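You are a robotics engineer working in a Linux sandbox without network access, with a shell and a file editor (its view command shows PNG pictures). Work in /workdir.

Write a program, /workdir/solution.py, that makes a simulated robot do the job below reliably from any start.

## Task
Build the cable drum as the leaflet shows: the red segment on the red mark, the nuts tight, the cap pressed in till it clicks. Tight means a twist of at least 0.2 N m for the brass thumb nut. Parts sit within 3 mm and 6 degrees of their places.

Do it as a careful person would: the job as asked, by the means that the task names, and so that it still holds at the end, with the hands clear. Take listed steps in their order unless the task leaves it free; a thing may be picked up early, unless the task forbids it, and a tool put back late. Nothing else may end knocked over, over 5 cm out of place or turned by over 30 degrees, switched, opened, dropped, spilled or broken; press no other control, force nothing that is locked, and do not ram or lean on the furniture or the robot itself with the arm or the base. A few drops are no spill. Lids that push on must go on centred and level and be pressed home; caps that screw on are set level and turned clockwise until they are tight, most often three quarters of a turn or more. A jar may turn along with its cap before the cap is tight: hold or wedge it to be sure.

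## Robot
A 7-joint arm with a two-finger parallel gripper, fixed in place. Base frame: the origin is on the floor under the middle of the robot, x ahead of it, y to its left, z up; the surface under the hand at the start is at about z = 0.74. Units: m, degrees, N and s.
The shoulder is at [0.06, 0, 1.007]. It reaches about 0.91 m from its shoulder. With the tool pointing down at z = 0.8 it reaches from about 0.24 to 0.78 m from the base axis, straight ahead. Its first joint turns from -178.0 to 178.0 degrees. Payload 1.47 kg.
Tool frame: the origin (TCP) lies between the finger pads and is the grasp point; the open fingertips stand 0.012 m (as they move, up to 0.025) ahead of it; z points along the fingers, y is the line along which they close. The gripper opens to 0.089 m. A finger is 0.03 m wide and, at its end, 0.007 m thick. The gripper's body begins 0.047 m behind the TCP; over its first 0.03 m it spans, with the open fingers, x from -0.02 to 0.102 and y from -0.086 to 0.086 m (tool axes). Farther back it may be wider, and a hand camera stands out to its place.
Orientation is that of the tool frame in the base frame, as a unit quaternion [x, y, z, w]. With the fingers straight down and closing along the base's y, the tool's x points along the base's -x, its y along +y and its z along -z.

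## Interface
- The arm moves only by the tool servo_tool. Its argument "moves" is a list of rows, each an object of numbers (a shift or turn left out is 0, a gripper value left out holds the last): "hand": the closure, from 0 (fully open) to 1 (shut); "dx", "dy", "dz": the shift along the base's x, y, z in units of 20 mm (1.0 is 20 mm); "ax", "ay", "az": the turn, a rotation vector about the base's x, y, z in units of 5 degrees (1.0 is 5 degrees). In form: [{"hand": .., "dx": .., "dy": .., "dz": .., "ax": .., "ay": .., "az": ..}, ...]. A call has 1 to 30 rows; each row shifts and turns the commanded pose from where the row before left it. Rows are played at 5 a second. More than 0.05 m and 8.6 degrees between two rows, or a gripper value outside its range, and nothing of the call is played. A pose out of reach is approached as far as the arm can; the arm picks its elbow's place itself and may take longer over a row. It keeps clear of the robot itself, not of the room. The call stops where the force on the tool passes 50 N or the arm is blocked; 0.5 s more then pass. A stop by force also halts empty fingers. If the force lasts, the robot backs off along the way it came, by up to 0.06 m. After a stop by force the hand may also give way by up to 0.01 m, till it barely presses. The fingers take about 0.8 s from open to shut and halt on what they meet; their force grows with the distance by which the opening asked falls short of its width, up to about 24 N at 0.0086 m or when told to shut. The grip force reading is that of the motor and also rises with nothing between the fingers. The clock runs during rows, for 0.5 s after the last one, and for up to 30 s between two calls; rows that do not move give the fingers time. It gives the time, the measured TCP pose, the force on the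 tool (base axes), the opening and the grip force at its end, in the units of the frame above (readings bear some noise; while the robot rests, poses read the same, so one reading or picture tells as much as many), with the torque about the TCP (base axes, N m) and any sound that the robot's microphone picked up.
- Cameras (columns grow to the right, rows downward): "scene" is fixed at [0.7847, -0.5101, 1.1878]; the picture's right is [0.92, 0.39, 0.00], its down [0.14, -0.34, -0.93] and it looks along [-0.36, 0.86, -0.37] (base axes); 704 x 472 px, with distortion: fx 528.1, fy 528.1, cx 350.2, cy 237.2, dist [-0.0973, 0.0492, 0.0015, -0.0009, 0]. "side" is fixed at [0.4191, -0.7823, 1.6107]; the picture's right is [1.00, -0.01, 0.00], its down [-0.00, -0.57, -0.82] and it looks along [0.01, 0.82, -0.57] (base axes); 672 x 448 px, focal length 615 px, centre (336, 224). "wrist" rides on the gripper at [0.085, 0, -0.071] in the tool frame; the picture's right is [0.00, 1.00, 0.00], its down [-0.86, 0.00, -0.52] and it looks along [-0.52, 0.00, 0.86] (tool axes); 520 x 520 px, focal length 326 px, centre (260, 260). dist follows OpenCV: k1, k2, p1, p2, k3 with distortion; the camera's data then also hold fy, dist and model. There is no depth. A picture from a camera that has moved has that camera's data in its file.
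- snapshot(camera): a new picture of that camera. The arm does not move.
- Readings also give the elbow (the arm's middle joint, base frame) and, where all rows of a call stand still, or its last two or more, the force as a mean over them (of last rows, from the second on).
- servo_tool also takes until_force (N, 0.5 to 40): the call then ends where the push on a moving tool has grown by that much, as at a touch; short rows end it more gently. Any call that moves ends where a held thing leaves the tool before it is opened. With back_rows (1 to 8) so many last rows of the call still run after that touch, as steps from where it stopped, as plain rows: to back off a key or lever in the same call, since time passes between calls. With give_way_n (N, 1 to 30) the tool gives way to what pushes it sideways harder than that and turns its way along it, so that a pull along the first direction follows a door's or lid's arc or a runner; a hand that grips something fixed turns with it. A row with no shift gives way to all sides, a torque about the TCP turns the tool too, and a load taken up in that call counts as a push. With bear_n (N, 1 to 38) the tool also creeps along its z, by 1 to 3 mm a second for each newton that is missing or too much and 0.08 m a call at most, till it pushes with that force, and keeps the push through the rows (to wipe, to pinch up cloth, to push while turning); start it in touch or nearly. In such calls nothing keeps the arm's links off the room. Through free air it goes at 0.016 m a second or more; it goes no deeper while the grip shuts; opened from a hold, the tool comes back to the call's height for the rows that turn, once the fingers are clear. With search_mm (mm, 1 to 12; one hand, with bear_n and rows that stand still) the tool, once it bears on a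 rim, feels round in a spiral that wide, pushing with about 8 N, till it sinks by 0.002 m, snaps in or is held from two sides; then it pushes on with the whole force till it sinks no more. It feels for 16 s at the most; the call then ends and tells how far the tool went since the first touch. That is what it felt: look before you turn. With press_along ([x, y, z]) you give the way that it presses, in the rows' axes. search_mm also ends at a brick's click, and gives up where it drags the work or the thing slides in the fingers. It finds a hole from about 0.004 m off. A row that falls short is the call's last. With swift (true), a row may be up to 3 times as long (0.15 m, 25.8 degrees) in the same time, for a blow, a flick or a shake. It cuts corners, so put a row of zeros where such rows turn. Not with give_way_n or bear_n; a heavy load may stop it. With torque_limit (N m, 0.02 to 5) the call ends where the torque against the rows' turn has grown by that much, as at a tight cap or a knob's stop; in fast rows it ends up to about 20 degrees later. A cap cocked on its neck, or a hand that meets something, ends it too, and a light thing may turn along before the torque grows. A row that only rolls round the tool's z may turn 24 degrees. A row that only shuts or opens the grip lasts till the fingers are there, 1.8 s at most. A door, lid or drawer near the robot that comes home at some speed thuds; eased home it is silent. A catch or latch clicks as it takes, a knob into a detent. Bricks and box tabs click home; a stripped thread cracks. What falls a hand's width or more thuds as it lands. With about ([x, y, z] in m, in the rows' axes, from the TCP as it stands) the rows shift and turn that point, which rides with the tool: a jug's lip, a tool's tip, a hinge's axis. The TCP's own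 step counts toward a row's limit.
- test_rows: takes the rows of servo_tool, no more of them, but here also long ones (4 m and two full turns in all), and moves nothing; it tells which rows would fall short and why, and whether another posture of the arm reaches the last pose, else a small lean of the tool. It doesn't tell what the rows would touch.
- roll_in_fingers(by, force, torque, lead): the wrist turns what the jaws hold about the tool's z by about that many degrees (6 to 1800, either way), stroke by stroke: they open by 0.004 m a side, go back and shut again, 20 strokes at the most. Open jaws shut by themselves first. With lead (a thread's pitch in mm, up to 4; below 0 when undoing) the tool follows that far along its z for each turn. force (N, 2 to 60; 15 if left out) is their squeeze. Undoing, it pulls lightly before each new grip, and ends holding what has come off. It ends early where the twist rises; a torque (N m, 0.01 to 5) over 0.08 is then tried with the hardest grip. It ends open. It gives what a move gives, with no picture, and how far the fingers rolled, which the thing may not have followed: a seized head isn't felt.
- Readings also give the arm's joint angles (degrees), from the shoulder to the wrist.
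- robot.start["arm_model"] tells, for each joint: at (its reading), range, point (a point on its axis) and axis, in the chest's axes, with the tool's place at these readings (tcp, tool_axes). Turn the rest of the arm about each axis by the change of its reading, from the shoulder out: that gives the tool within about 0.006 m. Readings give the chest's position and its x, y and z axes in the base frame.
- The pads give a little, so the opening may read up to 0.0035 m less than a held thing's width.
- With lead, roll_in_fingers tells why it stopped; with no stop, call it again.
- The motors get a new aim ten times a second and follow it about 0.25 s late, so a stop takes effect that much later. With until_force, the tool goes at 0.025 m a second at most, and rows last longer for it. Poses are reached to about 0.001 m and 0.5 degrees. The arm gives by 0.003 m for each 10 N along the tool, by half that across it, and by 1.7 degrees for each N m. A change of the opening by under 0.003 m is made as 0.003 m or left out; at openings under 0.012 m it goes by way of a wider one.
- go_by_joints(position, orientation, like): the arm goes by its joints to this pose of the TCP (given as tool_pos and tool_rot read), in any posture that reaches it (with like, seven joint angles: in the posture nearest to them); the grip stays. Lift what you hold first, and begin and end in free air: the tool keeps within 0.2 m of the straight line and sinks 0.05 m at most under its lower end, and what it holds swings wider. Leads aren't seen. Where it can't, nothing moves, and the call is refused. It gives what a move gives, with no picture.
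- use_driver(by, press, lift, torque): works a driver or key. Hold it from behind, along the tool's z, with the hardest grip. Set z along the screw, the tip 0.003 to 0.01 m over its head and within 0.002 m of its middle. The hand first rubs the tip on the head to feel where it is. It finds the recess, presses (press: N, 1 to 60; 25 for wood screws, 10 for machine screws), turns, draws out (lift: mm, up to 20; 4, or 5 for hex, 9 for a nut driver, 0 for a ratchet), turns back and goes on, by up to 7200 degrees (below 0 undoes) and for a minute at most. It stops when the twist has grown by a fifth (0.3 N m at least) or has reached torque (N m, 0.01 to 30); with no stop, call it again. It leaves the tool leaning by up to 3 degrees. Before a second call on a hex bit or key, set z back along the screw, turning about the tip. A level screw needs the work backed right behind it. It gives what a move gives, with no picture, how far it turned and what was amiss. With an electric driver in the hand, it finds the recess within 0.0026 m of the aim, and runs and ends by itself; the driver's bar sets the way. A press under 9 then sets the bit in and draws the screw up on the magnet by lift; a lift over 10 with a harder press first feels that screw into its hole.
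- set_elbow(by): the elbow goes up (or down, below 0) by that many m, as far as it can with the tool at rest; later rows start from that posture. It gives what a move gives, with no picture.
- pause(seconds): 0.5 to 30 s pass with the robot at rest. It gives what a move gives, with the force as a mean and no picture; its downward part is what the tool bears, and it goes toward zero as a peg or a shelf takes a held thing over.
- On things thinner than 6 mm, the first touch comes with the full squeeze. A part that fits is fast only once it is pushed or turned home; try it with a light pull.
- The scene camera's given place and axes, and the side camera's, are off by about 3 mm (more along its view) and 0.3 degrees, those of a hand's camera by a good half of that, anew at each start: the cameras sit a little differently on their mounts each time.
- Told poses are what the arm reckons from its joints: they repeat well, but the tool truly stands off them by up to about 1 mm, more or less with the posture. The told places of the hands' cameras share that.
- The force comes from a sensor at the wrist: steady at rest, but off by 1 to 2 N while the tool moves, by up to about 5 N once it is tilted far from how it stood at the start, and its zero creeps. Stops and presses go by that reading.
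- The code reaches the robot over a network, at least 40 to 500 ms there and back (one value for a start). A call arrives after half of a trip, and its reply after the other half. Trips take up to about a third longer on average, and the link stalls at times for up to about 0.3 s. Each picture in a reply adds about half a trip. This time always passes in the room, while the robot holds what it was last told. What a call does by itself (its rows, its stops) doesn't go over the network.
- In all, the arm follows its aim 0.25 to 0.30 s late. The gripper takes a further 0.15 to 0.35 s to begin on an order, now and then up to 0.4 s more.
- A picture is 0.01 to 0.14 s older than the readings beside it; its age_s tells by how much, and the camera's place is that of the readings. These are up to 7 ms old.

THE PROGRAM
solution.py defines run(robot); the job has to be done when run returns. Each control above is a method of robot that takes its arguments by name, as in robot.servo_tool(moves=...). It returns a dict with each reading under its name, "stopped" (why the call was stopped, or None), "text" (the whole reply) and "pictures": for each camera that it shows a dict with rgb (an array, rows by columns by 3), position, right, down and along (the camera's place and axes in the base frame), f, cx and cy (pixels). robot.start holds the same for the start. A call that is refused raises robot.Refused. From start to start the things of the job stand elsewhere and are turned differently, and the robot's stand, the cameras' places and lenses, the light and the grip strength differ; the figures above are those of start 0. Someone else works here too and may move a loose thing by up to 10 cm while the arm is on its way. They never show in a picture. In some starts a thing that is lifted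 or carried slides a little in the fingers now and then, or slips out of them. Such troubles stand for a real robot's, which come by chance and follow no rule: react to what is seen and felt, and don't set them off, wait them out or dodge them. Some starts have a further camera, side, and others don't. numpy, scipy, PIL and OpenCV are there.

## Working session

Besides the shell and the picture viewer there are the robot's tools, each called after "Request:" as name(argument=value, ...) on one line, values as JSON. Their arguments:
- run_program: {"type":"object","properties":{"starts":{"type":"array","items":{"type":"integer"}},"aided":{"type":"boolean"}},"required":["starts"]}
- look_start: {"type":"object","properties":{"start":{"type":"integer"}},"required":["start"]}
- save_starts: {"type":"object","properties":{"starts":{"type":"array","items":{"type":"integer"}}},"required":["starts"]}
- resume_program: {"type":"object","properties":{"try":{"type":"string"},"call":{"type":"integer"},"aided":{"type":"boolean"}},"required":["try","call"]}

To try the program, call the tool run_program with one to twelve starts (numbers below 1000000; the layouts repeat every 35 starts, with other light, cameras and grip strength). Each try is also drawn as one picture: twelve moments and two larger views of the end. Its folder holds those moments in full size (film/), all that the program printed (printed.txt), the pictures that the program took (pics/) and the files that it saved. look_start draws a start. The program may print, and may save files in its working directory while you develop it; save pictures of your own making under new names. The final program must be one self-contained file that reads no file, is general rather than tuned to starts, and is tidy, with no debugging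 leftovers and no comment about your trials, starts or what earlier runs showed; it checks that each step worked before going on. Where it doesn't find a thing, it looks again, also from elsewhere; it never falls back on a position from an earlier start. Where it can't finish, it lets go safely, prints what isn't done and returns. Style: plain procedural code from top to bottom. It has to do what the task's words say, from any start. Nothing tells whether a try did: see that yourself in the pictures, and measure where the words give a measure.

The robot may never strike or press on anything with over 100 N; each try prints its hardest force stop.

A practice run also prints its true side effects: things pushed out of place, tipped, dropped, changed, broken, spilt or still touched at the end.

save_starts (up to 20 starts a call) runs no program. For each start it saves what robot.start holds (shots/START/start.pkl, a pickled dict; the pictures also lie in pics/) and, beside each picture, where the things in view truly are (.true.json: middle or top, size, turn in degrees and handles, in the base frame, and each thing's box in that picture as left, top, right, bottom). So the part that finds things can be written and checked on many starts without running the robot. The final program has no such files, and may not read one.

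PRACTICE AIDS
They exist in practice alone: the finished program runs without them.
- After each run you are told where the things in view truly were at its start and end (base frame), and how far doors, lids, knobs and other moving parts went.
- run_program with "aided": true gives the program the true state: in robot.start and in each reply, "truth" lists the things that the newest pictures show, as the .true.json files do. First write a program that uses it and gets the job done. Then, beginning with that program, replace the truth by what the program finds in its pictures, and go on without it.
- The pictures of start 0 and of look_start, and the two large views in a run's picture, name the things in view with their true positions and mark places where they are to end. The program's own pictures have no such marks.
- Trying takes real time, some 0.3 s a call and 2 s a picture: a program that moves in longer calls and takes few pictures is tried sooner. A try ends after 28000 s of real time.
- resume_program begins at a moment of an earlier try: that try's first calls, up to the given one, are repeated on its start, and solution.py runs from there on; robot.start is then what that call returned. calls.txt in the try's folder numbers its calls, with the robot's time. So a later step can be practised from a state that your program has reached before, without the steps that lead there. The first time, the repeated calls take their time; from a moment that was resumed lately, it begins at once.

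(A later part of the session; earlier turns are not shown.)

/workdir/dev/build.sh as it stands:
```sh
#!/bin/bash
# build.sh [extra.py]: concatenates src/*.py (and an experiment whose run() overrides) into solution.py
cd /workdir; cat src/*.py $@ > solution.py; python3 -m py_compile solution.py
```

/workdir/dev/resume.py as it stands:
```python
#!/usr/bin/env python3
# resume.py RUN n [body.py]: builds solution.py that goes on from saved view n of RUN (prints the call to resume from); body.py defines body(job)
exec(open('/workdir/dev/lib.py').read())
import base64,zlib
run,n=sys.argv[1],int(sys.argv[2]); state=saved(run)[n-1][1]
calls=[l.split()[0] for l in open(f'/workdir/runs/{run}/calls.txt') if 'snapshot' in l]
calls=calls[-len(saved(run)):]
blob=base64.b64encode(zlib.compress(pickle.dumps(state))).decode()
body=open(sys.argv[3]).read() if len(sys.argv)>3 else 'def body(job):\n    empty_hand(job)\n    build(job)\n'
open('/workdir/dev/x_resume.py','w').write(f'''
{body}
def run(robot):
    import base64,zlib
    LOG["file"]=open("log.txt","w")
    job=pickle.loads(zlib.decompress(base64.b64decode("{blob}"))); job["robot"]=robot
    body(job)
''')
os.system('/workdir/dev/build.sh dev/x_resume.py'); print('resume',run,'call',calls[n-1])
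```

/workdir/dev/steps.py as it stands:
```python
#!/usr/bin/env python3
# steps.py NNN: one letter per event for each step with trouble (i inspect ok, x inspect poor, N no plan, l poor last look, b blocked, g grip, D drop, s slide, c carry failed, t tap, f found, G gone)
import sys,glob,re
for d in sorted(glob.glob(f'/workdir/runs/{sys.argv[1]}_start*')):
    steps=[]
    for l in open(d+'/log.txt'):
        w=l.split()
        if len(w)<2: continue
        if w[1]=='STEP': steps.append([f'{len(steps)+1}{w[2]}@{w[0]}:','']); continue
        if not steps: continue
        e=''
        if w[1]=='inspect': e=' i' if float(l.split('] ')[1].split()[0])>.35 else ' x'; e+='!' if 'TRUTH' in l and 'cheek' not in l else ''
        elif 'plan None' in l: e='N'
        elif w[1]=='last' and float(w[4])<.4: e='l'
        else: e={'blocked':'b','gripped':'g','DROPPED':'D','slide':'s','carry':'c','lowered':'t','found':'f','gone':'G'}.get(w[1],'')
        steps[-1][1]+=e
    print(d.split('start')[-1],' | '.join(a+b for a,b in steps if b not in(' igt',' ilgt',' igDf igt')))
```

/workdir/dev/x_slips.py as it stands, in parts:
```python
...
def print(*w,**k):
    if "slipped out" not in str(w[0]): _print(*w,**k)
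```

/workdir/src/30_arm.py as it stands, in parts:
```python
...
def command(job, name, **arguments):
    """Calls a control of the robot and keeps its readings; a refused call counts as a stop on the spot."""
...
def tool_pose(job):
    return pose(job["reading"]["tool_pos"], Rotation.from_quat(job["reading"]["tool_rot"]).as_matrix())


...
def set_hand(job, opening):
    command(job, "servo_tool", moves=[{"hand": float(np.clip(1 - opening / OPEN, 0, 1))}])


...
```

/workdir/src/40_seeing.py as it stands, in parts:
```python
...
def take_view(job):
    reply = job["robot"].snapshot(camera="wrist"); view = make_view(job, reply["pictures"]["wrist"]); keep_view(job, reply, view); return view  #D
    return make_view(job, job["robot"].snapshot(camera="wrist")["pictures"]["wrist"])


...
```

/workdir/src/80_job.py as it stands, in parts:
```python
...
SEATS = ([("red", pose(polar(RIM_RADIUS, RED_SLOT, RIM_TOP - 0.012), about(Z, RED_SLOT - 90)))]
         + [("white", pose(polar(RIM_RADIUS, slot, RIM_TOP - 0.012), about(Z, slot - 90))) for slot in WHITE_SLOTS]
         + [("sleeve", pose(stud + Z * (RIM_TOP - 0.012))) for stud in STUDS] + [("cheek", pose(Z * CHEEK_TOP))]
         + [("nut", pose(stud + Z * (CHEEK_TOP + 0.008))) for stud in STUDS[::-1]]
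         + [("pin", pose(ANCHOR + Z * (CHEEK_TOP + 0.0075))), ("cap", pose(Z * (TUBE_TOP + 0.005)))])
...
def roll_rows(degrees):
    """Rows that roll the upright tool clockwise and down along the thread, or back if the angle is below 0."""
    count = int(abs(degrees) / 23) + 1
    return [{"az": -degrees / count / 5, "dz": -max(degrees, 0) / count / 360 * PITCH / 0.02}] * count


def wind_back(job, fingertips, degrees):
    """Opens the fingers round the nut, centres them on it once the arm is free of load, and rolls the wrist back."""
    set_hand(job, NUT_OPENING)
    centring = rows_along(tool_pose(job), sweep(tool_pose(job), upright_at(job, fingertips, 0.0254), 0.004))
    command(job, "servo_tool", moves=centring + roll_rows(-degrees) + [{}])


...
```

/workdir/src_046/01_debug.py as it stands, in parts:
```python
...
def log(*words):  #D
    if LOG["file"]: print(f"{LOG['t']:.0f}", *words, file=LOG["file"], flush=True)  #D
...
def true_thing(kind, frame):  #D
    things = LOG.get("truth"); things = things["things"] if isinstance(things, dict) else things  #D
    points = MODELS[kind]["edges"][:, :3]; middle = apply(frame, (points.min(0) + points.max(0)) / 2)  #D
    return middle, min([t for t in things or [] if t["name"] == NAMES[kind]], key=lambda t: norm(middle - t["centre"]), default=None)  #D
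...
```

Request:
run_program(starts=[731004,158263,904417,266580,447192,583746,319855,872031,690478,125934,958612,402369], aided=true)

```text
start 731004: the program ran to its end; ended at 1335 s after 637 calls; force stops 0; side effects: none; picture: runs/048_start731004/film.png
truly, at the start (base frame, m): red rim segment middle [0.39, 0.468, 0.765], turned -43.0 degrees; white rim segment middle [0.3, 0.558, 0.765], turned -48.0 degrees; white rim segment middle [0.447, 0.524, 0.765], turned -47.0 degrees; white rim segment middle [0.427, 0.64, 0.758], turned -45.0 degrees; white rim segment middle [0.334, 0.411, 0.765], turned -44.0 degrees; white rim segment middle [0.243, 0.502, 0.765], turned -46.0 degrees; top drum cheek middle [0.723, 0.171, 0.771], turned -45.0 degrees; spacer sleeve middle [0.296, 0.381, 0.766], turned 55.0 degrees; spacer sleeve middle [0.25, 0.551, 0.766], turned 133.0 degrees; spacer sleeve middle [0.361, 0.269, 0.748], turned 135.0 degrees; anchor pin middle [0.682, 0.017, 0.776], turned -45.0 degrees; brass thumb nut middle [0.441, 0.237, 0.761], turned -64.0 degrees; brass thumb nut middle [0.534, 0.143, 0.761], turned 167.0 degrees; brass thumb nut middle [0.572, 0.102, 0.761], turned 52.0 degrees; shaft cap middle [0.658, 0.05, 0.763], turned 133.0 degrees
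truly, at the end (base frame, m): red rim segment middle [0.487, 0.296, 0.799], turned -46.0 degrees; white rim segment middle [0.618, 0.33, 0.799], turned 75.0 degrees; white rim segment middle [0.599, 0.406, 0.799], turned 134.0 degrees; white rim segment middle [0.467, 0.372, 0.799], turned -105.0 degrees; white rim segment middle [0.523, 0.428, 0.799], turned -165.0 degrees; white rim segment middle [0.563, 0.276, 0.799], turned 14.0 degrees; top drum cheek middle [0.543, 0.351, 0.822], turned -46.0 degrees; spacer sleeve middle [0.557, 0.404, 0.8], turned -4.0 degrees; spacer sleeve middle [0.491, 0.338, 0.8], turned 162.0 degrees; spacer sleeve middle [0.58, 0.313, 0.8], turned 74.0 degrees; anchor pin middle [0.484, 0.293, 0.811], turned -45.0 degrees; brass thumb nut middle [0.49, 0.338, 0.824], turned -102.0 degrees; brass thumb nut middle [0.581, 0.313, 0.824], turned 172.0 degrees; brass thumb nut middle [0.557, 0.403, 0.824], turned 44.0 degrees; shaft cap middle [0.543, 0.351, 0.844], turned 147.0 degrees; drum hub middle [0.543, 0.351, 0.798], turned -45.0 degrees
The nut is tight at 0.24 N m.
The nut is tight at 0.24 N m.
The nut is tight at 0.24 N m.
The drum is built.

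start 158263: the program ran to its end; ended at 1478 s after 581 calls; force stops 0; side effects: none; picture: runs/048_start158263/film.png
truly, at the start (base frame, m): red rim segment middle [0.249, 0.468, 0.765], turned -43.0 degrees; white rim segment middle [0.148, 0.581, 0.765], turned 150.0 degrees; white rim segment middle [0.305, 0.524, 0.765], turned -47.0 degrees; white rim segment middle [0.193, 0.651, 0.765], turned 159.0 degrees; white rim segment middle [0.183, 0.422, 0.765], turned -113.0 degrees; white rim segment middle [0.038, 0.516, 0.765], turned -100.0 degrees; top drum cheek middle [0.581, 0.171, 0.771], turned -45.0 degrees; spacer sleeve middle [0.224, 0.25, 0.748], turned -42.0 degrees; spacer sleeve middle [0.184, 0.304, 0.748], turned 134.0 degrees; spacer sleeve middle [0.355, 0.151, 0.752], turned 89.0 degrees; anchor pin middle [0.531, 0.031, 0.776], turned 137.0 degrees; brass thumb nut middle [0.349, 0.208, 0.761], turned -45.0 degrees; brass thumb nut middle [0.392, 0.165, 0.761], turned -45.0 degrees; brass thumb nut middle [0.411, 0.125, 0.761], turned 56.0 degrees; shaft cap middle [0.486, 0.068, 0.763], turned -45.0 degrees; drum hub middle [0.401, 0.351, 0.798], turned -45.0 degrees
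truly, at the end (base frame, m): red rim segment middle [0.346, 0.296, 0.799], turned -45.0 degrees; white rim segment middle [0.477, 0.331, 0.799], turned 75.0 degrees; white rim segment middle [0.457, 0.407, 0.799], turned 135.0 degrees; white rim segment middle [0.325, 0.372, 0.799], turned -105.0 degrees; white rim segment middle [0.422, 0.276, 0.799], turned 15.0 degrees; top drum cheek middle [0.401, 0.351, 0.822], turned -45.0 degrees; spacer sleeve middle [0.349, 0.338, 0.8], turned 30.0 degrees; spacer sleeve middle [0.439, 0.313, 0.8], turned -48.0 degrees; spacer sleeve middle [0.416, 0.404, 0.8], turned 119.0 degrees; anchor pin middle [0.342, 0.292, 0.811], turned -152.0 degrees; brass thumb nut middle [0.415, 0.403, 0.824], turned -52.0 degrees; brass thumb nut middle [0.439, 0.313, 0.824], turned -52.0 degrees; brass thumb nut middle [0.349, 0.338, 0.824], turned 48.0 degrees; shaft cap middle [0.401, 0.351, 0.844], turned -47.0 degrees; drum hub middle [0.401, 0.351, 0.798], turned -45.0 degrees; drum parts board middle [0.38, 0.33, 0.76], turned -45.0 degrees
The nut is tight at 0.26 N m.
The nut is tight at 0.27 N m.
The nut is tight at 0.25 N m.
The drum is built.

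start 904417: the program ran to its end; ended at 1244 s after 559 calls; force stops 0; side effects: none; picture: runs/048_start904417/film.png
truly, at the start (base frame, m): red rim segment middle [0.446, 0.481, 0.765], turned -28.0 degrees; white rim segment middle [0.302, 0.614, 0.752], turned 36.0 degrees; white rim segment middle [0.518, 0.524, 0.765], turned -47.0 degrees; white rim segment middle [0.454, 0.69, 0.752], turned -39.0 degrees; white rim segment middle [0.404, 0.411, 0.765], turned -44.0 degrees; white rim segment middle [0.341, 0.401, 0.765], turned 145.0 degrees; top drum cheek middle [0.793, 0.171, 0.771], turned -45.0 degrees; spacer sleeve middle [0.262, 0.525, 0.766], turned 109.0 degrees; spacer sleeve middle [0.432, 0.269, 0.748], turned -42.0 degrees; spacer sleeve middle [0.518, 0.251, 0.766], turned -45.0 degrees; anchor pin middle [0.709, 0.061, 0.774], turned 104.0 degrees; brass thumb nut middle [0.561, 0.208, 0.761], turned -45.0 degrees; brass thumb nut middle [0.562, 0.123, 0.748], turned -151.0 degrees; brass thumb nut middle [0.646, 0.123, 0.761], turned -45.0 degrees; shaft cap middle [0.677, 0.095, 0.763], turned 137.0 degrees
truly, at the end (base frame, m): red rim segment middle [0.558, 0.296, 0.799], turned -45.0 degrees; white rim segment middle [0.634, 0.276, 0.799], turned 15.0 degrees; white rim segment middle [0.668, 0.407, 0.799], turned 135.0 degrees; white rim segment middle [0.538, 0.372, 0.799], turned -105.0 degrees; white rim segment middle [0.593, 0.427, 0.799], turned -166.0 degrees; white rim segment middle [0.689, 0.331, 0.799], turned 75.0 degrees; top drum cheek middle [0.613, 0.352, 0.822], turned -45.0 degrees; spacer sleeve middle [0.627, 0.404, 0.8], turned -177.0 degrees; spacer sleeve middle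 [0.561, 0.338, 0.8], turned -44.0 degrees; spacer sleeve middle [0.652, 0.313, 0.8], turned 165.0 degrees; anchor pin middle [0.555, 0.293, 0.811], turned 105.0 degrees; brass thumb nut middle [0.651, 0.313, 0.824], turned -38.0 degrees; brass thumb nut middle [0.627, 0.404, 0.824], turned -12.0 degrees; brass thumb nut middle [0.561, 0.338, 0.824], turned -24.0 degrees; shaft cap middle [0.613, 0.351, 0.844], turned 167.0 degrees; drum hub middle [0.613, 0.351, 0.798], turned -45.0 degrees
The white rim segment slipped out of the fingers and is searched for.
The nut is tight at 0.25 N m.
The nut is tight at 0.27 N m.
The nut is tight at 0.26 N m.
The drum is built.

start 266580: the program ran to its end; ended at 1194 s after 572 calls; force stops 0; side effects: none; picture: runs/048_start266580/film.png
truly, at the start (base frame, m): red rim segment middle [0.461, 0.468, 0.765], turned -43.0 degrees; white rim segment middle [0.359, 0.567, 0.765], turned -80.0 degrees; white rim segment middle [0.518, 0.524, 0.765], turned -47.0 degrees; white rim segment middle [0.413, 0.712, 0.758], turned 39.0 degrees; white rim segment middle [0.404, 0.411, 0.765], turned -44.0 degrees; white rim segment middle [0.28, 0.477, 0.765], turned 1.0 degrees; top drum cheek middle [0.793, 0.171, 0.771], turned -45.0 degrees; spacer sleeve middle [0.376, 0.342, 0.752], turned 178.0 degrees; spacer sleeve middle [0.496, 0.222, 0.752], turned -98.0 degrees; spacer sleeve middle [0.518, 0.251, 0.766], turned -45.0 degrees; anchor pin middle [0.768, 0.0, 0.774], turned 170.0 degrees; brass thumb nut middle [0.525, 0.193, 0.752], turned -168.0 degrees; brass thumb nut middle [0.604, 0.165, 0.761], turned -45.0 degrees; brass thumb nut middle [0.641, 0.132, 0.761], turned -137.0 degrees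; shaft cap middle [0.698, 0.068, 0.763], turned -45.0 degrees; drum parts board middle [0.592, 0.33, 0.76], turned -45.0 degrees
truly, at the end (base frame, m): red rim segment middle [0.558, 0.296, 0.799], turned -45.0 degrees; white rim segment middle [0.689, 0.331, 0.799], turned 75.0 degrees; white rim segment middle [0.668, 0.406, 0.799], turned 135.0 degrees; white rim segment middle [0.538, 0.371, 0.799], turned -105.0 degrees; white rim segment middle [0.634, 0.276, 0.799], turned 15.0 degrees; white rim segment middle [0.593, 0.427, 0.799], turned -165.0 degrees; top drum cheek middle [0.613, 0.351, 0.822], turned -45.0 degrees; spacer sleeve middle [0.561, 0.337, 0.8], turned -112.0 degrees; spacer sleeve middle [0.628, 0.403, 0.8], turned -45.0 degrees; anchor pin middle [0.555, 0.293, 0.811], turned 169.0 degrees; brass thumb nut middle [0.627, 0.403, 0.824], turned -39.0 degrees; brass thumb nut middle [0.561, 0.337, 0.824], turned -54.0 degrees; brass thumb nut middle [0.651, 0.313, 0.824], turned -145.0 degrees; shaft cap middle [0.613, 0.351, 0.844], turned -33.0 degrees; drum hub middle [0.613, 0.351, 0.798], turned -45.0 degrees; drum parts board middle [0.592, 0.33, 0.76], turned -45.0 degrees
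The red rim segment slipped out of the fingers and is searched for.
The nut is tight at 0.28 N m.
The nut is tight at 0.26 N m.
The nut is tight at 0.30 N m.
The shaft cap slipped out of the fingers and is searched for.
The shaft cap slipped out of the fingers and is searched for.
The drum is built.

start 447192: the program ran to its end; ended at 1380 s after 687 calls; force stops 0; side effects: none; picture: runs/048_start447192/film.png
truly, at the start (base frame, m): red rim segment middle [0.319, 0.468, 0.765], turned -43.0 degrees; white rim segment middle [0.29, 0.602, 0.765], turned 56.0 degrees; white rim segment middle [0.376, 0.524, 0.765], turned -47.0 degrees; white rim segment middle [0.258, 0.67, 0.765], turned -122.0 degrees; white rim segment middle [0.263, 0.411, 0.765], turned -44.0 degrees; white rim segment middle [0.158, 0.511, 0.765], turned 11.0 degrees; top drum cheek middle [0.652, 0.171, 0.771], turned -45.0 degrees; spacer sleeve middle [0.273, 0.293, 0.748], turned -46.0 degrees; spacer sleeve middle [0.234, 0.321, 0.748], turned -43.0 degrees; spacer sleeve middle [0.355, 0.246, 0.766], turned -72.0 degrees; anchor pin middle [0.598, 0.041, 0.774], turned -48.0 degrees; brass thumb nut middle [0.42, 0.208, 0.761], turned -45.0 degrees; brass thumb nut middle [0.462, 0.165, 0.761], turned -45.0 degrees; brass thumb nut middle [0.505, 0.123, 0.761], turned -45.0 degrees; shaft cap middle [0.557, 0.068, 0.763], turned -45.0 degrees; drum hub middle [0.472, 0.351, 0.798], turned -45.0 degrees
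truly, at the end (base frame, m): red rim segment middle [0.416, 0.296, 0.799], turned -45.0 degrees; white rim segment middle [0.492, 0.276, 0.799], turned 15.0 degrees; white rim segment middle [0.527, 0.407, 0.799], turned 134.0 degrees; white rim segment middle [0.396, 0.372, 0.799], turned -105.0 degrees; white rim segment middle [0.547, 0.331, 0.799], turned 75.0 degrees; white rim segment middle [0.452, 0.427, 0.799], turned -165.0 degrees; top drum cheek middle [0.472, 0.352, 0.822], turned -46.0 degrees; spacer sleeve middle [0.42, 0.338, 0.8], turned -59.0 degrees; spacer sleeve middle [0.51, 0.314, 0.8], turned 32.0 degrees; spacer sleeve middle [0.486, 0.404, 0.8], turned -30.0 degrees; anchor pin middle [0.413, 0.293, 0.811], turned -35.0 degrees; brass thumb nut middle [0.419, 0.338, 0.824], turned -23.0 degrees; brass thumb nut middle [0.486, 0.404, 0.824], turned -54.0 degrees; brass thumb nut middle [0.51, 0.313, 0.824], turned -45.0 degrees; shaft cap middle [0.472, 0.352, 0.844], turned -15.0 degrees; drum hub middle [0.472, 0.352, 0.798], turned -45.0 degrees
The spacer sleeve slipped out of the fingers and is searched for.
The nut is tight at 0.26 N m.
The nut is tight at 0.23 N m.
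The nut is tight at 0.24 N m.
The drum is built.

start 583746: the program ran to its end; ended at 1125 s after 552 calls; force stops 0; side effects: none; picture: runs/048_start583746/film.png
truly, at the start (base frame, m): red rim segment middle [0.38, 0.548, 0.765], turned -154.0 degrees; white rim segment middle [0.316, 0.633, 0.765], turned 142.0 degrees; white rim segment middle [0.447, 0.595, 0.765], turned -47.0 degrees; white rim segment middle [0.338, 0.761, 0.765], turned 152.0 degrees; white rim segment middle [0.334, 0.482, 0.765], turned -44.0 degrees; white rim segment middle [0.192, 0.627, 0.763], turned 138.0 degrees; top drum cheek middle [0.723, 0.242, 0.771], turned -45.0 degrees; spacer sleeve middle [0.236, 0.505, 0.766], turned 134.0 degrees; spacer sleeve middle [0.411, 0.358, 0.766], turned -45.0 degrees; spacer sleeve middle [0.303, 0.457, 0.766], turned 121.0 degrees; anchor pin middle [0.682, 0.088, 0.776], turned -45.0 degrees; brass thumb nut middle [0.453, 0.254, 0.752], turned 135.0 degrees; brass thumb nut middle [0.515, 0.222, 0.761], turned -120.0 degrees; brass thumb nut middle [0.576, 0.194, 0.761], turned -45.0 degrees; shaft cap middle [0.627, 0.139, 0.763], turned -45.0 degrees; brown closet door middle [-0.403, 0.365, 1.021], turned to 0.0 degrees (shut 0.0, open 95.0)
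truly, at the end (base frame, m): red rim segment middle [0.487, 0.367, 0.799], turned -45.0 degrees; white rim segment middle [0.598, 0.477, 0.799], turned 135.0 degrees; white rim segment middle [0.522, 0.497, 0.799], turned -165.0 degrees; white rim segment middle [0.467, 0.442, 0.799], turned -105.0 degrees; white rim segment middle [0.618, 0.401, 0.799], turned 75.0 degrees; white rim segment middle [0.563, 0.346, 0.799], turned 15.0 degrees; top drum cheek middle [0.543, 0.422, 0.822], turned -45.0 degrees; spacer sleeve middle [0.581, 0.383, 0.8], turned 89.0 degrees; spacer sleeve middle [0.557, 0.475, 0.8], turned 60.0 degrees; spacer sleeve middle [0.49, 0.408, 0.8], turned 121.0 degrees; anchor pin middle [0.484, 0.364, 0.811], turned -46.0 degrees; brass thumb nut middle [0.557, 0.474, 0.824], turned 34.0 degrees; brass thumb nut middle [0.49, 0.408, 0.824], turned -129.0 degrees; brass thumb nut middle [0.581, 0.384, 0.824], turned -55.0 degrees; shaft cap middle [0.543, 0.422, 0.844], turned -45.0 degrees; drum hub middle [0.543, 0.422, 0.798], turned -45.0 degrees
truly, parts that move: brown closet door turns from 0 (shut) to 95 (open) degrees: 0 at the start, 0 to 0 on the way, 0 at the end
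The nut is tight at 0.29 N m.
The brass thumb nut slipped out of the fingers and is searched for.
The nut is tight at 0.25 N m.
The brass thumb nut slipped out of the fingers and is searched for.
The nut is tight at 0.27 N m.
The drum is built.

start 319855: the program ran to its end; ended at 1165 s after 522 calls; force stops 0; side effects: none; picture: runs/048_start319855/film.png
truly, at the start (base frame, m): red rim segment middle [0.461, 0.468, 0.765], turned -43.0 degrees; white rim segment middle [0.363, 0.658, 0.761], turned 17.0 degrees; white rim segment middle [0.518, 0.524, 0.765], turned -47.0 degrees; white rim segment middle [0.451, 0.589, 0.765], turned -115.0 degrees; white rim segment middle [0.404, 0.411, 0.765], turned -44.0 degrees; white rim segment middle [0.305, 0.481, 0.765], turned 101.0 degrees; top drum cheek middle [0.793, 0.171, 0.771], turned -45.0 degrees; spacer sleeve middle [0.198, 0.511, 0.748], turned -76.0 degrees; spacer sleeve middle [0.382, 0.313, 0.748], turned 135.0 degrees; spacer sleeve middle [0.609, 0.108, 0.752], turned 49.0 degrees; anchor pin middle [0.772, 0.014, 0.776], turned 95.0 degrees; brass thumb nut middle [0.459, 0.279, 0.761], turned 40.0 degrees; brass thumb nut middle [0.602, 0.179, 0.761], turned 153.0 degrees; brass thumb nut middle [0.646, 0.123, 0.761], turned -45.0 degrees; shaft cap middle [0.698, 0.068, 0.763], turned -45.0 degrees; drum hub middle [0.613, 0.351, 0.798], turned -45.0 degrees
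truly, at the end (base frame, m): red rim segment middle [0.558, 0.296, 0.799], turned -45.0 degrees; white rim segment middle [0.633, 0.276, 0.799], turned 15.0 degrees; white rim segment middle [0.669, 0.407, 0.799], turned 135.0 degrees; white rim segment middle [0.594, 0.427, 0.799], turned -165.0 degrees; white rim segment middle [0.689, 0.331, 0.799], turned 75.0 degrees; white rim segment middle [0.538, 0.372, 0.799], turned -105.0 degrees; top drum cheek middle [0.613, 0.351, 0.822], turned -45.0 degrees; spacer sleeve middle [0.561, 0.338, 0.8], turned 164.0 degrees; spacer sleeve middle [0.651, 0.313, 0.8], turned 180.0 degrees; spacer sleeve middle [0.627, 0.404, 0.8], turned 79.0 degrees; anchor pin middle [0.555, 0.293, 0.811], turned 73.0 degrees; brass thumb nut middle [0.627, 0.404, 0.824], turned 150.0 degrees; brass thumb nut middle [0.561, 0.338, 0.824], turned 116.0 degrees; brass thumb nut middle [0.652, 0.313, 0.824], turned -39.0 degrees; shaft cap middle [0.613, 0.351, 0.844], turned -44.0 degrees; drum hub middle [0.613, 0.351, 0.798], turned -45.0 degrees
The white rim segment slipped out of the fingers and is searched for.
The nut is tight at 0.25 N m.
The nut is tight at 0.25 N m.
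The nut is tight at 0.28 N m.
The drum is built.

start 872031: the program ran to its end; ended at 962 s after 462 calls; force stops 0; side effects: none; picture: runs/048_start872031/film.png
truly, at the start (base frame, m): red rim segment middle [0.39, 0.468, 0.765], turned -43.0 degrees; white rim segment middle [0.3, 0.558, 0.765], turned -48.0 degrees; white rim segment middle [0.447, 0.524, 0.765], turned -47.0 degrees; white rim segment middle [0.362, 0.66, 0.765], turned 47.0 degrees; white rim segment middle [0.334, 0.411, 0.765], turned -44.0 degrees; white rim segment middle [0.213, 0.532, 0.765], turned 109.0 degrees; top drum cheek middle [0.723, 0.171, 0.771], turned -45.0 degrees; spacer sleeve middle [0.254, 0.428, 0.766], turned -91.0 degrees; spacer sleeve middle [0.334, 0.312, 0.752], turned 14.0 degrees; spacer sleeve middle [0.296, 0.367, 0.766], turned -170.0 degrees; anchor pin middle [0.682, 0.017, 0.776], turned -45.0 degrees; brass thumb nut middle [0.485, 0.195, 0.761], turned -100.0 degrees; brass thumb nut middle [0.533, 0.165, 0.761], turned -45.0 degrees; brass thumb nut middle [0.409, 0.3, 0.761], turned 61.0 degrees; shaft cap middle [0.631, 0.061, 0.763], turned 131.0 degrees; drum hub middle [0.542, 0.351, 0.798], turned -45.0 degrees
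truly, at the end (base frame, m): red rim segment middle [0.488, 0.297, 0.799], turned -45.0 degrees; white rim segment middle [0.619, 0.332, 0.799], turned 75.0 degrees; white rim segment middle [0.467, 0.372, 0.799], turned -105.0 degrees; white rim segment middle [0.598, 0.407, 0.799], turned 135.0 degrees; white rim segment middle [0.563, 0.276, 0.799], turned 15.0 degrees; white rim segment middle [0.523, 0.428, 0.799], turned -165.0 degrees; top drum cheek middle [0.543, 0.352, 0.822], turned -45.0 degrees; spacer sleeve middle [0.557, 0.404, 0.8], turned 0.0 degrees; spacer sleeve middle [0.491, 0.338, 0.8], turned 22.0 degrees; spacer sleeve middle [0.581, 0.314, 0.8], turned 175.0 degrees; anchor pin middle [0.485, 0.294, 0.811], turned -45.0 degrees; brass thumb nut middle [0.557, 0.404, 0.824], turned -108.0 degrees; brass thumb nut middle [0.581, 0.314, 0.824], turned -39.0 degrees; brass thumb nut middle [0.491, 0.338, 0.824], turned 52.0 degrees; shaft cap middle [0.543, 0.352, 0.844], turned 132.0 degrees; drum hub middle [0.543, 0.352, 0.798], turned -45.0 degrees
The nut is tight at 0.26 N m.
The nut is tight at 0.28 N m.
The nut is tight at 0.27 N m.
The drum is built.

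start 690478: the program ran to its end; ended at 1030 s after 469 calls; force stops 0; side effects: none; picture: runs/048_start690478/film.png
truly, at the start (base frame, m): red rim segment middle [0.425, 0.503, 0.765], turned -43.0 degrees; white rim segment middle [0.305, 0.633, 0.765], turned 151.0 degrees; white rim segment middle [0.482, 0.56, 0.765], turned -47.0 degrees; white rim segment middle [0.395, 0.702, 0.765], turned 28.0 degrees; white rim segment middle [0.369, 0.447, 0.765], turned -44.0 degrees; white rim segment middle [0.268, 0.515, 0.765], turned 11.0 degrees; top drum cheek middle [0.758, 0.206, 0.771], turned -45.0 degrees; spacer sleeve middle [0.325, 0.428, 0.766], turned 162.0 degrees; spacer sleeve middle [0.407, 0.329, 0.766], turned -11.0 degrees; spacer sleeve middle [0.483, 0.286, 0.766], turned -45.0 degrees; anchor pin middle [0.717, 0.052, 0.776], turned -45.0 degrees; brass thumb nut middle [0.624, 0.155, 0.761], turned 123.0 degrees; brass thumb nut middle [0.524, 0.241, 0.761], turned 78.0 degrees; brass thumb nut middle [0.364, 0.351, 0.751], turned -36.0 degrees; shaft cap middle [0.663, 0.104, 0.763], turned -45.0 degrees; brown closet door middle [-0.368, 0.33, 1.021], turned to 0.0 degrees (shut 0.0, open 95.0)
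truly, at the end (base frame, m): red rim segment middle [0.522, 0.332, 0.799], turned -45.0 degrees; white rim segment middle [0.503, 0.408, 0.799], turned -105.0 degrees; white rim segment middle [0.633, 0.442, 0.799], turned 135.0 degrees; white rim segment middle [0.654, 0.367, 0.799], turned 75.0 degrees; white rim segment middle [0.598, 0.311, 0.799], turned 15.0 degrees; white rim segment middle [0.558, 0.463, 0.799], turned -165.0 degrees; top drum cheek middle [0.579, 0.387, 0.822], turned -45.0 degrees; spacer sleeve middle [0.526, 0.373, 0.8], turned -167.0 degrees; spacer sleeve middle [0.592, 0.439, 0.8], turned 80.0 degrees; spacer sleeve middle [0.616, 0.349, 0.8], turned -90.0 degrees; anchor pin middle [0.519, 0.328, 0.811], turned -15.0 degrees; brass thumb nut middle [0.616, 0.349, 0.824], turned 116.0 degrees; brass thumb nut middle [0.592, 0.439, 0.824], turned 70.0 degrees; brass thumb nut middle [0.526, 0.373, 0.824], turned -51.0 degrees; shaft cap middle [0.578, 0.387, 0.844], turned -30.0 degrees; drum hub middle [0.578, 0.387, 0.798], turned -45.0 degrees
truly, parts that move: brown closet door turns from 0 (shut) to 95 (open) degrees: 0 at the start, 0 to 0 on the way, 0 at the end
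The nut is tight at 0.30 N m.
The nut is tight at 0.26 N m.
The nut is tight at 0.28 N m.
The drum is built.

start 125934: the program ran to its end; ended at 987 s after 485 calls; force stops 0; side effects: none; picture: runs/048_start125934/film.png
truly, at the start (base frame, m): red rim segment middle [0.39, 0.468, 0.765], turned -43.0 degrees; white rim segment middle [0.217, 0.459, 0.765], turned -45.0 degrees; white rim segment middle [0.415, 0.515, 0.765], turned -42.0 degrees; white rim segment middle [0.368, 0.685, 0.764], turned 47.0 degrees; white rim segment middle [0.334, 0.411, 0.765], turned -44.0 degrees; white rim segment middle [0.225, 0.592, 0.762], turned 83.0 degrees; top drum cheek middle [0.723, 0.171, 0.771], turned -45.0 degrees; spacer sleeve middle [0.374, 0.324, 0.766], turned -45.0 degrees; spacer sleeve middle [0.385, 0.282, 0.766], turned -82.0 degrees; spacer sleeve middle [0.33, 0.337, 0.766], turned -57.0 degrees; anchor pin middle [0.607, 0.083, 0.774], turned 22.0 degrees; brass thumb nut middle [0.491, 0.208, 0.761], turned -45.0 degrees; brass thumb nut middle [0.533, 0.165, 0.761], turned -45.0 degrees; brass thumb nut middle [0.447, 0.25, 0.761], turned -22.0 degrees; shaft cap middle [0.648, 0.052, 0.763], turned -24.0 degrees; drum parts board middle [0.521, 0.33, 0.76], turned -45.0 degrees
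truly, at the end (base frame, m): red rim segment middle [0.487, 0.296, 0.799], turned -45.0 degrees; white rim segment middle [0.522, 0.427, 0.799], turned -165.0 degrees; white rim segment middle [0.562, 0.276, 0.799], turned 15.0 degrees; white rim segment middle [0.467, 0.372, 0.799], turned -105.0 degrees; white rim segment middle [0.598, 0.407, 0.799], turned 135.0 degrees; white rim segment middle [0.618, 0.331, 0.799], turned 75.0 degrees; top drum cheek middle [0.543, 0.351, 0.822], turned -45.0 degrees; spacer sleeve middle [0.49, 0.337, 0.8], turned 0.0 degrees; spacer sleeve middle [0.557, 0.404, 0.8], turned -67.0 degrees; spacer sleeve middle [0.581, 0.312, 0.8], turned -73.0 degrees; anchor pin middle [0.484, 0.292, 0.811], turned 21.0 degrees; brass thumb nut middle [0.49, 0.337, 0.824], turned -38.0 degrees; brass thumb nut middle [0.58, 0.313, 0.824], turned -38.0 degrees; brass thumb nut middle [0.557, 0.403, 0.824], turned -36.0 degrees; shaft cap middle [0.542, 0.351, 0.844], turned -22.0 degrees; drum hub middle [0.542, 0.351, 0.798], turned -45.0 degrees
The nut is tight at 0.26 N m.
The nut is tight at 0.26 N m.
The nut is tight at 0.28 N m.
The drum is built.

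start 958612: the program ran to its end; ended at 1057 s after 508 calls; force stops 0; side effects: none; picture: runs/048_start958612/film.png
truly, at the start (base frame, m): red rim segment middle [0.319, 0.468, 0.765], turned -43.0 degrees; white rim segment middle [0.29, 0.602, 0.765], turned 56.0 degrees; white rim segment middle [0.376, 0.524, 0.765], turned -47.0 degrees; white rim segment middle [0.258, 0.67, 0.765], turned -122.0 degrees; white rim segment middle [0.263, 0.411, 0.765], turned -44.0 degrees; white rim segment middle [0.158, 0.511, 0.765], turned 11.0 degrees; top drum cheek middle [0.652, 0.171, 0.771], turned -45.0 degrees; spacer sleeve middle [0.273, 0.293, 0.748], turned -46.0 degrees; spacer sleeve middle [0.234, 0.321, 0.748], turned -43.0 degrees; spacer sleeve middle [0.355, 0.246, 0.766], turned -72.0 degrees; anchor pin middle [0.598, 0.041, 0.774], turned -48.0 degrees; brass thumb nut middle [0.42, 0.208, 0.761], turned -45.0 degrees; brass thumb nut middle [0.462, 0.165, 0.761], turned -45.0 degrees; brass thumb nut middle [0.505, 0.123, 0.761], turned -45.0 degrees; shaft cap middle [0.557, 0.068, 0.763], turned -45.0 degrees
truly, at the end (base frame, m): red rim segment middle [0.416, 0.296, 0.799], turned -45.0 degrees; white rim segment middle [0.452, 0.427, 0.799], turned -165.0 degrees; white rim segment middle [0.528, 0.407, 0.799], turned 134.0 degrees; white rim segment middle [0.397, 0.372, 0.799], turned -105.0 degrees; white rim segment middle [0.492, 0.276, 0.799], turned 15.0 degrees; white rim segment middle [0.548, 0.33, 0.799], turned 75.0 degrees; top drum cheek middle [0.472, 0.351, 0.822], turned -45.0 degrees; spacer sleeve middle [0.42, 0.337, 0.8], turned -62.0 degrees; spacer sleeve middle [0.51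, 0.313, 0.8], turned 30.0 degrees; spacer sleeve middle [0.486, 0.404, 0.8], turned -28.0 degrees; anchor pin middle [0.413, 0.293, 0.811], turned -20.0 degrees; brass thumb nut middle [0.42, 0.338, 0.824], turned -83.0 degrees; brass thumb nut middle [0.51, 0.313, 0.824], turned -53.0 degrees; brass thumb nut middle [0.486, 0.404, 0.824], turned -24.0 degrees; shaft cap middle [0.472, 0.351, 0.844], turned -30.0 degrees; drum hub middle [0.472, 0.351, 0.798], turned -45.0 degrees
The nut is tight at 0.29 N m.
The nut is tight at 0.28 N m.
The nut is tight at 0.26 N m.
The drum is built.

start 402369: the program ran to its end; ended at 1061 s after 497 calls; force stops 0; side effects: none; picture: runs/048_start402369/film.png
truly, at the start (base frame, m): red rim segment middle [0.425, 0.503, 0.765], turned -43.0 degrees; white rim segment middle [0.358, 0.6, 0.765], turned -23.0 degrees; white rim segment middle [0.482, 0.56, 0.765], turned -47.0 degrees; white rim segment middle [0.416, 0.676, 0.765], turned -120.0 degrees; white rim segment middle [0.369, 0.447, 0.765], turned -44.0 degrees; white rim segment middle [0.219, 0.48, 0.752], turned 137.0 degrees; top drum cheek middle [0.758, 0.206, 0.771], turned -45.0 degrees; spacer sleeve middle [0.318, 0.4, 0.752], turned 47.0 degrees; spacer sleeve middle [0.327, 0.542, 0.766], turned -29.0 degrees; spacer sleeve middle [0.383, 0.313, 0.748], turned -46.0 degrees; anchor pin middle [0.703, 0.068, 0.774], turned -105.0 degrees; brass thumb nut middle [0.526, 0.243, 0.761], turned -45.0 degrees; brass thumb nut middle [0.569, 0.201, 0.761], turned -45.0 degrees; brass thumb nut middle [0.611, 0.158, 0.761], turned -45.0 degrees; shaft cap middle [0.638, 0.12, 0.763], turned -126.0 degrees
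truly, at the end (base frame, m): red rim segment middle [0.523, 0.331, 0.799], turned -45.0 degrees; white rim segment middle [0.502, 0.407, 0.799], turned -105.0 degrees; white rim segment middle [0.633, 0.442, 0.799], turned 135.0 degrees; white rim segment middle [0.558, 0.462, 0.799], turned -166.0 degrees; white rim segment middle [0.654, 0.367, 0.799], turned 75.0 degrees; white rim segment middle [0.598, 0.311, 0.799], turned 15.0 degrees; top drum cheek middle [0.578, 0.387, 0.822], turned -45.0 degrees; spacer sleeve middle [0.616, 0.349, 0.8], turned -27.0 degrees; spacer sleeve middle [0.592, 0.439, 0.8], turned 61.0 degrees; spacer sleeve middle [0.526, 0.373, 0.8], turned 45.0 degrees; anchor pin middle [0.52, 0.328, 0.811], turned -92.0 degrees; brass thumb nut middle [0.616, 0.348, 0.824], turned -55.0 degrees; brass thumb nut middle [0.526, 0.373, 0.824], turned -70.0 degrees; brass thumb nut middle [0.592, 0.439, 0.824], turned 156.0 degrees; shaft cap middle [0.578, 0.387, 0.844], turned -126.0 degrees; drum hub middle [0.578, 0.387, 0.798], turned -45.0 degrees
The nut is tight at 0.34 N m.
The nut is tight at 0.27 N m.
The nut is tight at 0.27 N m.
The drum is built.
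```

```bash
cd /workdir && python3 dev/steps.py 048 | cut -c1-200; grep -H "in doubt\|blocked\|travel failed\| slide \|as it lies" runs/048_*/log.txt | cut -c10-150
```

```text
125934 4white@210: iNg igt | 11nut@518: igttt | 12nut@644: igtt
158263 2white@226: i!gt | 3white@277: i!gt | 5white@372: iGfgt | 6white@561: i!gtt | 8sleeve@662: iNg ilgt | 11nut@881: iGfgt | 12nut@1021: iGfgt | 14pin@1312: x!f igt
266580 1red@64: igcDf igt | 6white@343: iNg igt | 8sleeve@472: igtt | 13nut@849: iNg igtt | 15cap@1071: igDf igDf igt
319855 3white@232: igcDf igt | 7sleeve@433: i igt | 14pin@1035: x!f igt
402369 3white@174: il igt | 4white@230: iGfgt | 8sleeve@463: igtt
447192 7sleeve@430: igtt | 8sleeve@480: i!gDf igt | 9sleeve@580: iNg igt
583746 2white@125: i!gt | 3white@166: i!gt | 4white@204: i!gt | 6white@283: iNg i!gt | 9sleeve@434: igttt | 12nut@638: igcDf iNg igt | 13nut@830: iNgcDf iNg igt
690478 7sleeve@358: igttt
731004 6white@320: iNg igt
872031 2white@123: i!gt | 3white@159: i!gt | 4white@196: i!gt | 6white@267: i!gt | 7sleeve@306: igtt | 8sleeve@347: igttt
904417 1red@63: il x!f igt | 5white@328: i!NgDf igt | 6white@404: iNg igtt | 7sleeve@503: igtt | 13nut@972: iNg igt
958612 7sleeve@383: igtt | 8sleeve@428: iNg igt | 9sleeve@520: igtt
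start266580/log.txt:120    travel failed True [86.5 -152.9 -28.2 | -0.1 0.1 -1.9] [59.3, 31.3, -14.6, 90.2, 8.4, 59.3, 85.7] [ 31.  27.   0. 
start319855/log.txt:263    travel failed True [334.5 -172.6 -54.3 | 0.0 -0.5 -24.1] [58.0, 20.9, -0.4, 101.9, 6.3, 52.0, -45.1] [ 26.  54.   
start319855/log.txt:447    travel failed False [-37.7 -15.0 -28.0 | 66.9 -0.5 -138.4] [66.3, 23.4, 6.8, 113.3, 10.3, 44.2, 80.2] [100.  31.  
start319855/log.txt:457    travel failed False [-126.8 127.4 -266.0 | 0.3 0.1 -0.0] [77.8, -26.1, 2.8, 145.1, -70.0, 56.4, -73.7] [100.  31. 
start319855/log.txt:460    travel failed False [-127.0 127.8 -265.7 | 0.2 -0.0 0.2] [77.7, -26.1, 2.8, 145.0, -69.9, 56.4, -73.6] [100.  31. 
start583746/log.txt:669    travel failed True [-10.8 41.0 9.7 | 0.2 -0.0 -0.1] [15.3, 39.8, 24.1, 81.7, -17.2, 62.1, -47.2] [ 36.  40.   0.  
start583746/log.txt:866    travel failed True [-7.8 9.6 -32.3 | -7.8 -0.8 5.0] [78.5, 45.9, 8.4, 78.9, -49.6, 75.0, -45.0] [ 86.  53.   0.  7
```

```bash
cd /workdir && grep -v "call \|seed" runs/048_start158263/log.txt | awk '$1>=372 && $1<=561 || $1>=881 && $1<=960 || $1>=1021 && $1<=1400' | cut -c1-150 | grep -v "lowered\|twist\|lifted\|gripped\|seated\| grip \|last look\| plan "; echo; grep -v "call \|seed" runs/048_start731004/log.txt | grep "STEP\|twist\|found" | cut -c1-60 | tail -32 | tr '\n' ';'
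```

```text
372 STEP white 78
382  inspect white [48, 49] 0.69 [-208.6 -106.2 13.8] tilt 1 yaw 113 moved [0.3 0.3 1.5] 
382   gone sleeve 0.1 [-122.1 -187.0 -5.2] tilt 90 yaw 179 [48, 49]
504   found sleeve 0.36 [-119.6 -186.8 -5.0] tilt 90 yaw 180 
561 STEP white 121
881 STEP nut 143
896  inspect nut [107, 108] 0.72 [166.8 -152.6 8.4] tilt 0 yaw 45 moved [-0.2 0.1 0.1] 
896   gone cap 0.01 [260.2 -139.1 15.4] tilt 0 yaw 45 [107]
896   found cap 0.57 [241.6 -142.5 15.2] tilt 0 yaw 45 
1021 STEP nut 147
1036  inspect nut [112, 113] 0.77 [125.0 -137.8 8.2] tilt 0 yaw 45 moved [-0.4 -0.1 0.2] 
1036   gone pin 0.03 [317.0 -133.5 35.9] tilt 0 yaw 45 [113]
1036   found pin 0.52 [248.9 -124.0 25.5] tilt 50 yaw -101 TRUTH [26.9 -12.4 -7.2] tilt 91 vs 50
1170 STEP nut 164
1185  inspect nut [117, 118] 0.73 [65.2 -137.8 8.1] tilt 0 yaw 45 moved [-0.2 -0.5 0.0] 
1312 STEP pin 166
1327 anchor [1.0 -0.3 63.8] tilt 0 yaw 0 [1.0 -0.3 -7.7]
1342  inspect pin [124, 125] 0.16 [238.3 -135.4 9.0] tilt 90 yaw -164 moved [-15.6 -0.6 -16.5] TRUTH [55.0 -8.0 0.9] tilt 91 vs 90
1342   found pin 0.53 [280.2 -125.6 9.1] tilt 90 yaw -29 
1372 anchor [0.9 -0.4 63.7] tilt 0 yaw 0 [1.0 -0.4 -7.8]
1381  inspect pin [128, 129] 0.52 [280.0 -125.6 9.1] tilt 90 yaw -29 moved [-0.1 0.1 0.0] 

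70   found cap 0.69 [295.4 -130.5 15.2] tilt 0 yaw 45 ;70   found nut 0.79 [9.4 -152.8 8.4] tilt 0 yaw 45 ;70   found nut 0.78 [141.2 -152.7 8.2] tilt 0 yaw 45 ;70   found pin 0.76 [335.4 -137.6 36.0] tilt 0 yaw 45 ;70   found nut 0.7 [197.4 -154.8 8.3] tilt 0 yaw 45 ;70   found sleeve 0.59 [-194.7 -153.3 12.2] tilt 0 yaw 45 ;70   found sleeve 0.58 [-69.6 -187.0 -5.1] tilt 90 yaw 177 ;70   found sleeve 0.58 [-347.9 -65.6 12.2] tilt 0 yaw 45 ;70 STEP red 30;138 STEP white 32;187 STEP white 35;232 STEP white 37;277 STEP white 39;320 STEP white 42;403 STEP sleeve 47;448 STEP sleeve 49;506 STEP sleeve 54;549 STEP cheek 56;594 STEP nut 57;743   twist 0.21 20.7;771   twist 0.24 21.2;800   twist 0.24 20.8;828   twist 0.22 20.6;831 STEP nut 59;977   twist 0.21 20.9;1005   twist 0.22 20.7;1033   twist 0.22 21.0;1061   twist 0.24 20.7;1064 STEP nut 61;1214   twist 0.24 21.0;1218 STEP pin 63;1279 STEP cap 65;
```

```bash
cd /workdir && python3 - <<'E'
import glob,re,numpy as np
R=[]
for f in sorted(glob.glob('runs/0[234]*/log.txt')):
    T=np.array([l.split()[2:4] for l in open(f) if re.match(r'\d+\s+twist \S+ \S+$',l)],float)
    if len(T): R.append((T[:,1].mean(),f.split('/')[1],T[:,0]))
R.sort(key=lambda r:r[0]); print(len(R),np.percentile([r[0] for r in R],[0,5,25,50,75,95,100]))
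for r in R[:12]: print(round(r[0],1),r[1],r[2])
E
ls dev | tr '\n' ' '; grep -n "twist" runs/048_start731004/log.txt | head -3; grep -B14 -m1 " twist" runs/048_start731004/log.txt | cut -c1-200; grep "  grip" runs/048_start731004/log.txt | sed -n 12,16p | cut -c1-80
```

```text
98 [16.2875     21.87925    24.00729167 27.71666667 27.93333333 28.105
 28.26666667]
16.3 020_start16 [0.04 0.02 0.   0.   0.01 0.01 0.   0.23]
20.8 048_start731004 [0.21 0.24 0.24 0.22 0.21 0.22 0.22 0.24 0.24]
21.0 021_start25 [0.19 0.26 0.22 0.24]
21.0 033_start326 [0.24 0.27 0.23 0.22 0.23 0.23]
21.9 023_start85 [0.26 0.2  0.26 0.23]
21.9 024_start87 [0.23 0.23 0.27 0.26 0.25]
21.9 041_start414 [0.27 0.26 0.27]
21.9 048_start447192 [0.26 0.23 0.22 0.23 0.22 0.24 0.23 0.23 0.22]
21.9 029_start193 [0.22 0.21 0.21 0.26 0.22 0.26 0.21 0.21 0.26]
22.0 024_start73 [0.27 0.24 0.27]
22.0 029_start159 [0.28 0.24 0.28 0.24 0.28]
22.0 024_start103 [0.26 0.27 0.25]
D.pkl D2.pkl D3.pkl b_cap.py b_drops.py b_drops2.py b_nut.py b_one.py b_tmp.py build.sh cases core0.py data.py dims.py dims2.py dims3.py drops.pkl f.py final.sh fing.py fk.py frompics.py lib.py m.py margins.py mont.py nooks.pkl overturn.py r.py resume.py steps.py sub.py t_aim.py t_calib.py t_cases.py t_contour.py t_contour2.py t_contour3.py t_drops.py t_dropseed.py t_dropview.py t_edge.py t_far.py t_find.py t_grip.py t_ik.py t_inspect.py t_last.py t_layouts.py t_nooks.py t_ray.py t_regrasp.py t_rocker.py t_seats.py t_slides.py t_views.py tab.py taps.py taps2.py tri.py tri2.py truth.py unused.py v.py x_base.py x_collect.py x_fine.py x_nut.py x_resume.py x_slips.py x_template.py 155:743   twist 0.21 20.7
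160:771   twist 0.24 21.2
165:800   twist 0.24 20.8
636       call 270   F [0.3, 0.2, 1.0] {'stopped': 'row 12: touch'}
636   lowered [-0.1 -0.4 6.5 | 0.1 -0.4 -0.5] [0.3, 0.2, 1.0]
646       call 273  {'torque_limit': 0.12} F [-0.4, 0.0, 0.5] {}
656       call 276  {'torque_limit': 0.12} F [-1.3, 2.6, 0.8] {}
665       call 279  {'torque_limit': 0.12} F [1.1, -2.0, 0.7] {}
675       call 282  {'torque_limit': 0.12} F [0.1, 0.7, 1.6] {}
684       call 285  {'torque_limit': 0.12} F [-0.1, 0.0, 0.4] {}
694       call 288  {'torque_limit': 0.12} F [0.6, -2.4, 0.6] {}
704       call 291  {'torque_limit': 0.12} F [-1.8, 2.4, 0.5] {}
714       call 294  {'torque_limit': 0.12} F [-0.6, -0.6, 0.4] {}
720       call 297  {'torque_limit': 0.12} F [1.3, 0.0, 0.4] {'stopped': 'row 4: the torque grew by the amount asked'}
725       call 300 pause {'seconds': 0.5} F [0.0, 0.1, 0.4] {}
726       call 301 pause {'seconds': 0.5} F [-0.3, 0.1, 0.4] {}
728       call 302 pause {'seconds': 0.5} F [-0.3, 0.1, 0.2] {}
743   twist 0.21 20.7
353   grip 44 0.19 [0.4 0.5 0.2 | -0.0 -0.1 -0.0] TRUTH [-2.5 -3.1 10.9] tilt 18
355   grip 45 0.44 [-0.1 0.6 0.0 | -0.0 -0.1 0.0] TRUTH [1.2 -2.4 -0.6] tilt 17 
389  gripped 0.0241 [-0.6 0.5 0.1 | -0.2 0.3 -0.3] [0.1, 0.4, 1.0]
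393   grip 49 0.7 [-0.1 -0.3 -0.1 | 0.0 0.5 0.0] 
429  gripped 0.0155 [-0.1 0.4 0.4 | 0.0 -0.1 0.1] [-0.3, 0.3, 0.9]
```

```bash
cd /workdir && cat dev/b_nut.py | head -30; grep "  grip \|STEP nut" runs/048_start731004/log.txt | grep -A1 -m1 "STEP nut" | cut -c1-60
cat > dev/b_twist.py <<'E'
def angle(job, seat):
    take_view(job); t = true_thing("nut", seat)[1]
    return {k: v for k, v in t.items() if k in ("centre", "yaw", "turn", "turned")}
def trial(job, seat, tips, name, before=None, steps=13, step=3):
    wind_back(job, tips, max(job["reading"]["joint angles"][6] + 100, 0))
    zero = [command(job, "pause", seconds=0.5)["torque"][2] for _ in range(8)]
    set_hand(job, 0)
    if before: before()
    T = np.array([command(job, "servo_tool", moves=roll_rows(step))["torque"][2] for _ in range(steps)]) - np.mean(zero)
    F = job["reading"]["wrist_force"], job["reading"]["grasp_force"], job["reading"]["opening"], job["reading"]["torque"]
    P = np.array([command(job, "pause", seconds=0.5)["torque"][2] for _ in range(5)]) - np.mean(zero)
    print(name, "sd", round(np.std(zero), 3), T, "last6", round(T[-6:].mean(), 3), "rest", P, F, angle(job, seat))
def body(job):
    job["reading"] = job["robot"].start
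    seat = job["kit"] @ SEATS[10][1]
    tips = np.r_[tool_pose(job)[:2, 3], seat[2, 3] + 0.0022]
    print(job["reading"]["torque"], angle(job, seat))
    trial(job, seat, tips, "plain")
    trial(job, seat, tips, "plain")
    trial(job, seat, tips, "fast", steps=7, step=20)
    trial(job, seat, tips - Z * 0.004, "deep")
    trial(job, seat, tips + Z * 0.003, "shallow")
E
n=$(grep "  grip \|STEP nut" runs/048_start731004/log.txt | grep -A1 -m1 "STEP nut" | tail -1 | awk '{print $3}'); python3 dev/resume.py 048_start731004 $n dev/b_twist.py
```

```text
def body(job):
    job["amiss"]=[]; job["reading"]=job["robot"].start
    part=job["held"]; seat=job["kit"]@pose(STUDS[0]+Z*(CHEEK_TOP+0.008))
    job["grip"]=inverse(tool_pose(job))@seat
    print("tight",tighten(job,seat)); let_go(job,0.0254); print(is_seated(job,part,seat)); part["pose"],part["built"]=seat,True
    seat=anchor_seat(job,job["kit"]@SEATS[-2][1])
    print(do_step(job,"pin",seat)); press_down(job,seat[:3,3]+Z*0.0075); print(job["amiss"])
594 STEP nut 57
631   grip 74 0.74 [-0.1 -0.0 -0.1 | 0.0 -0.1 0.0] 
resume 048_start731004 call 268
```

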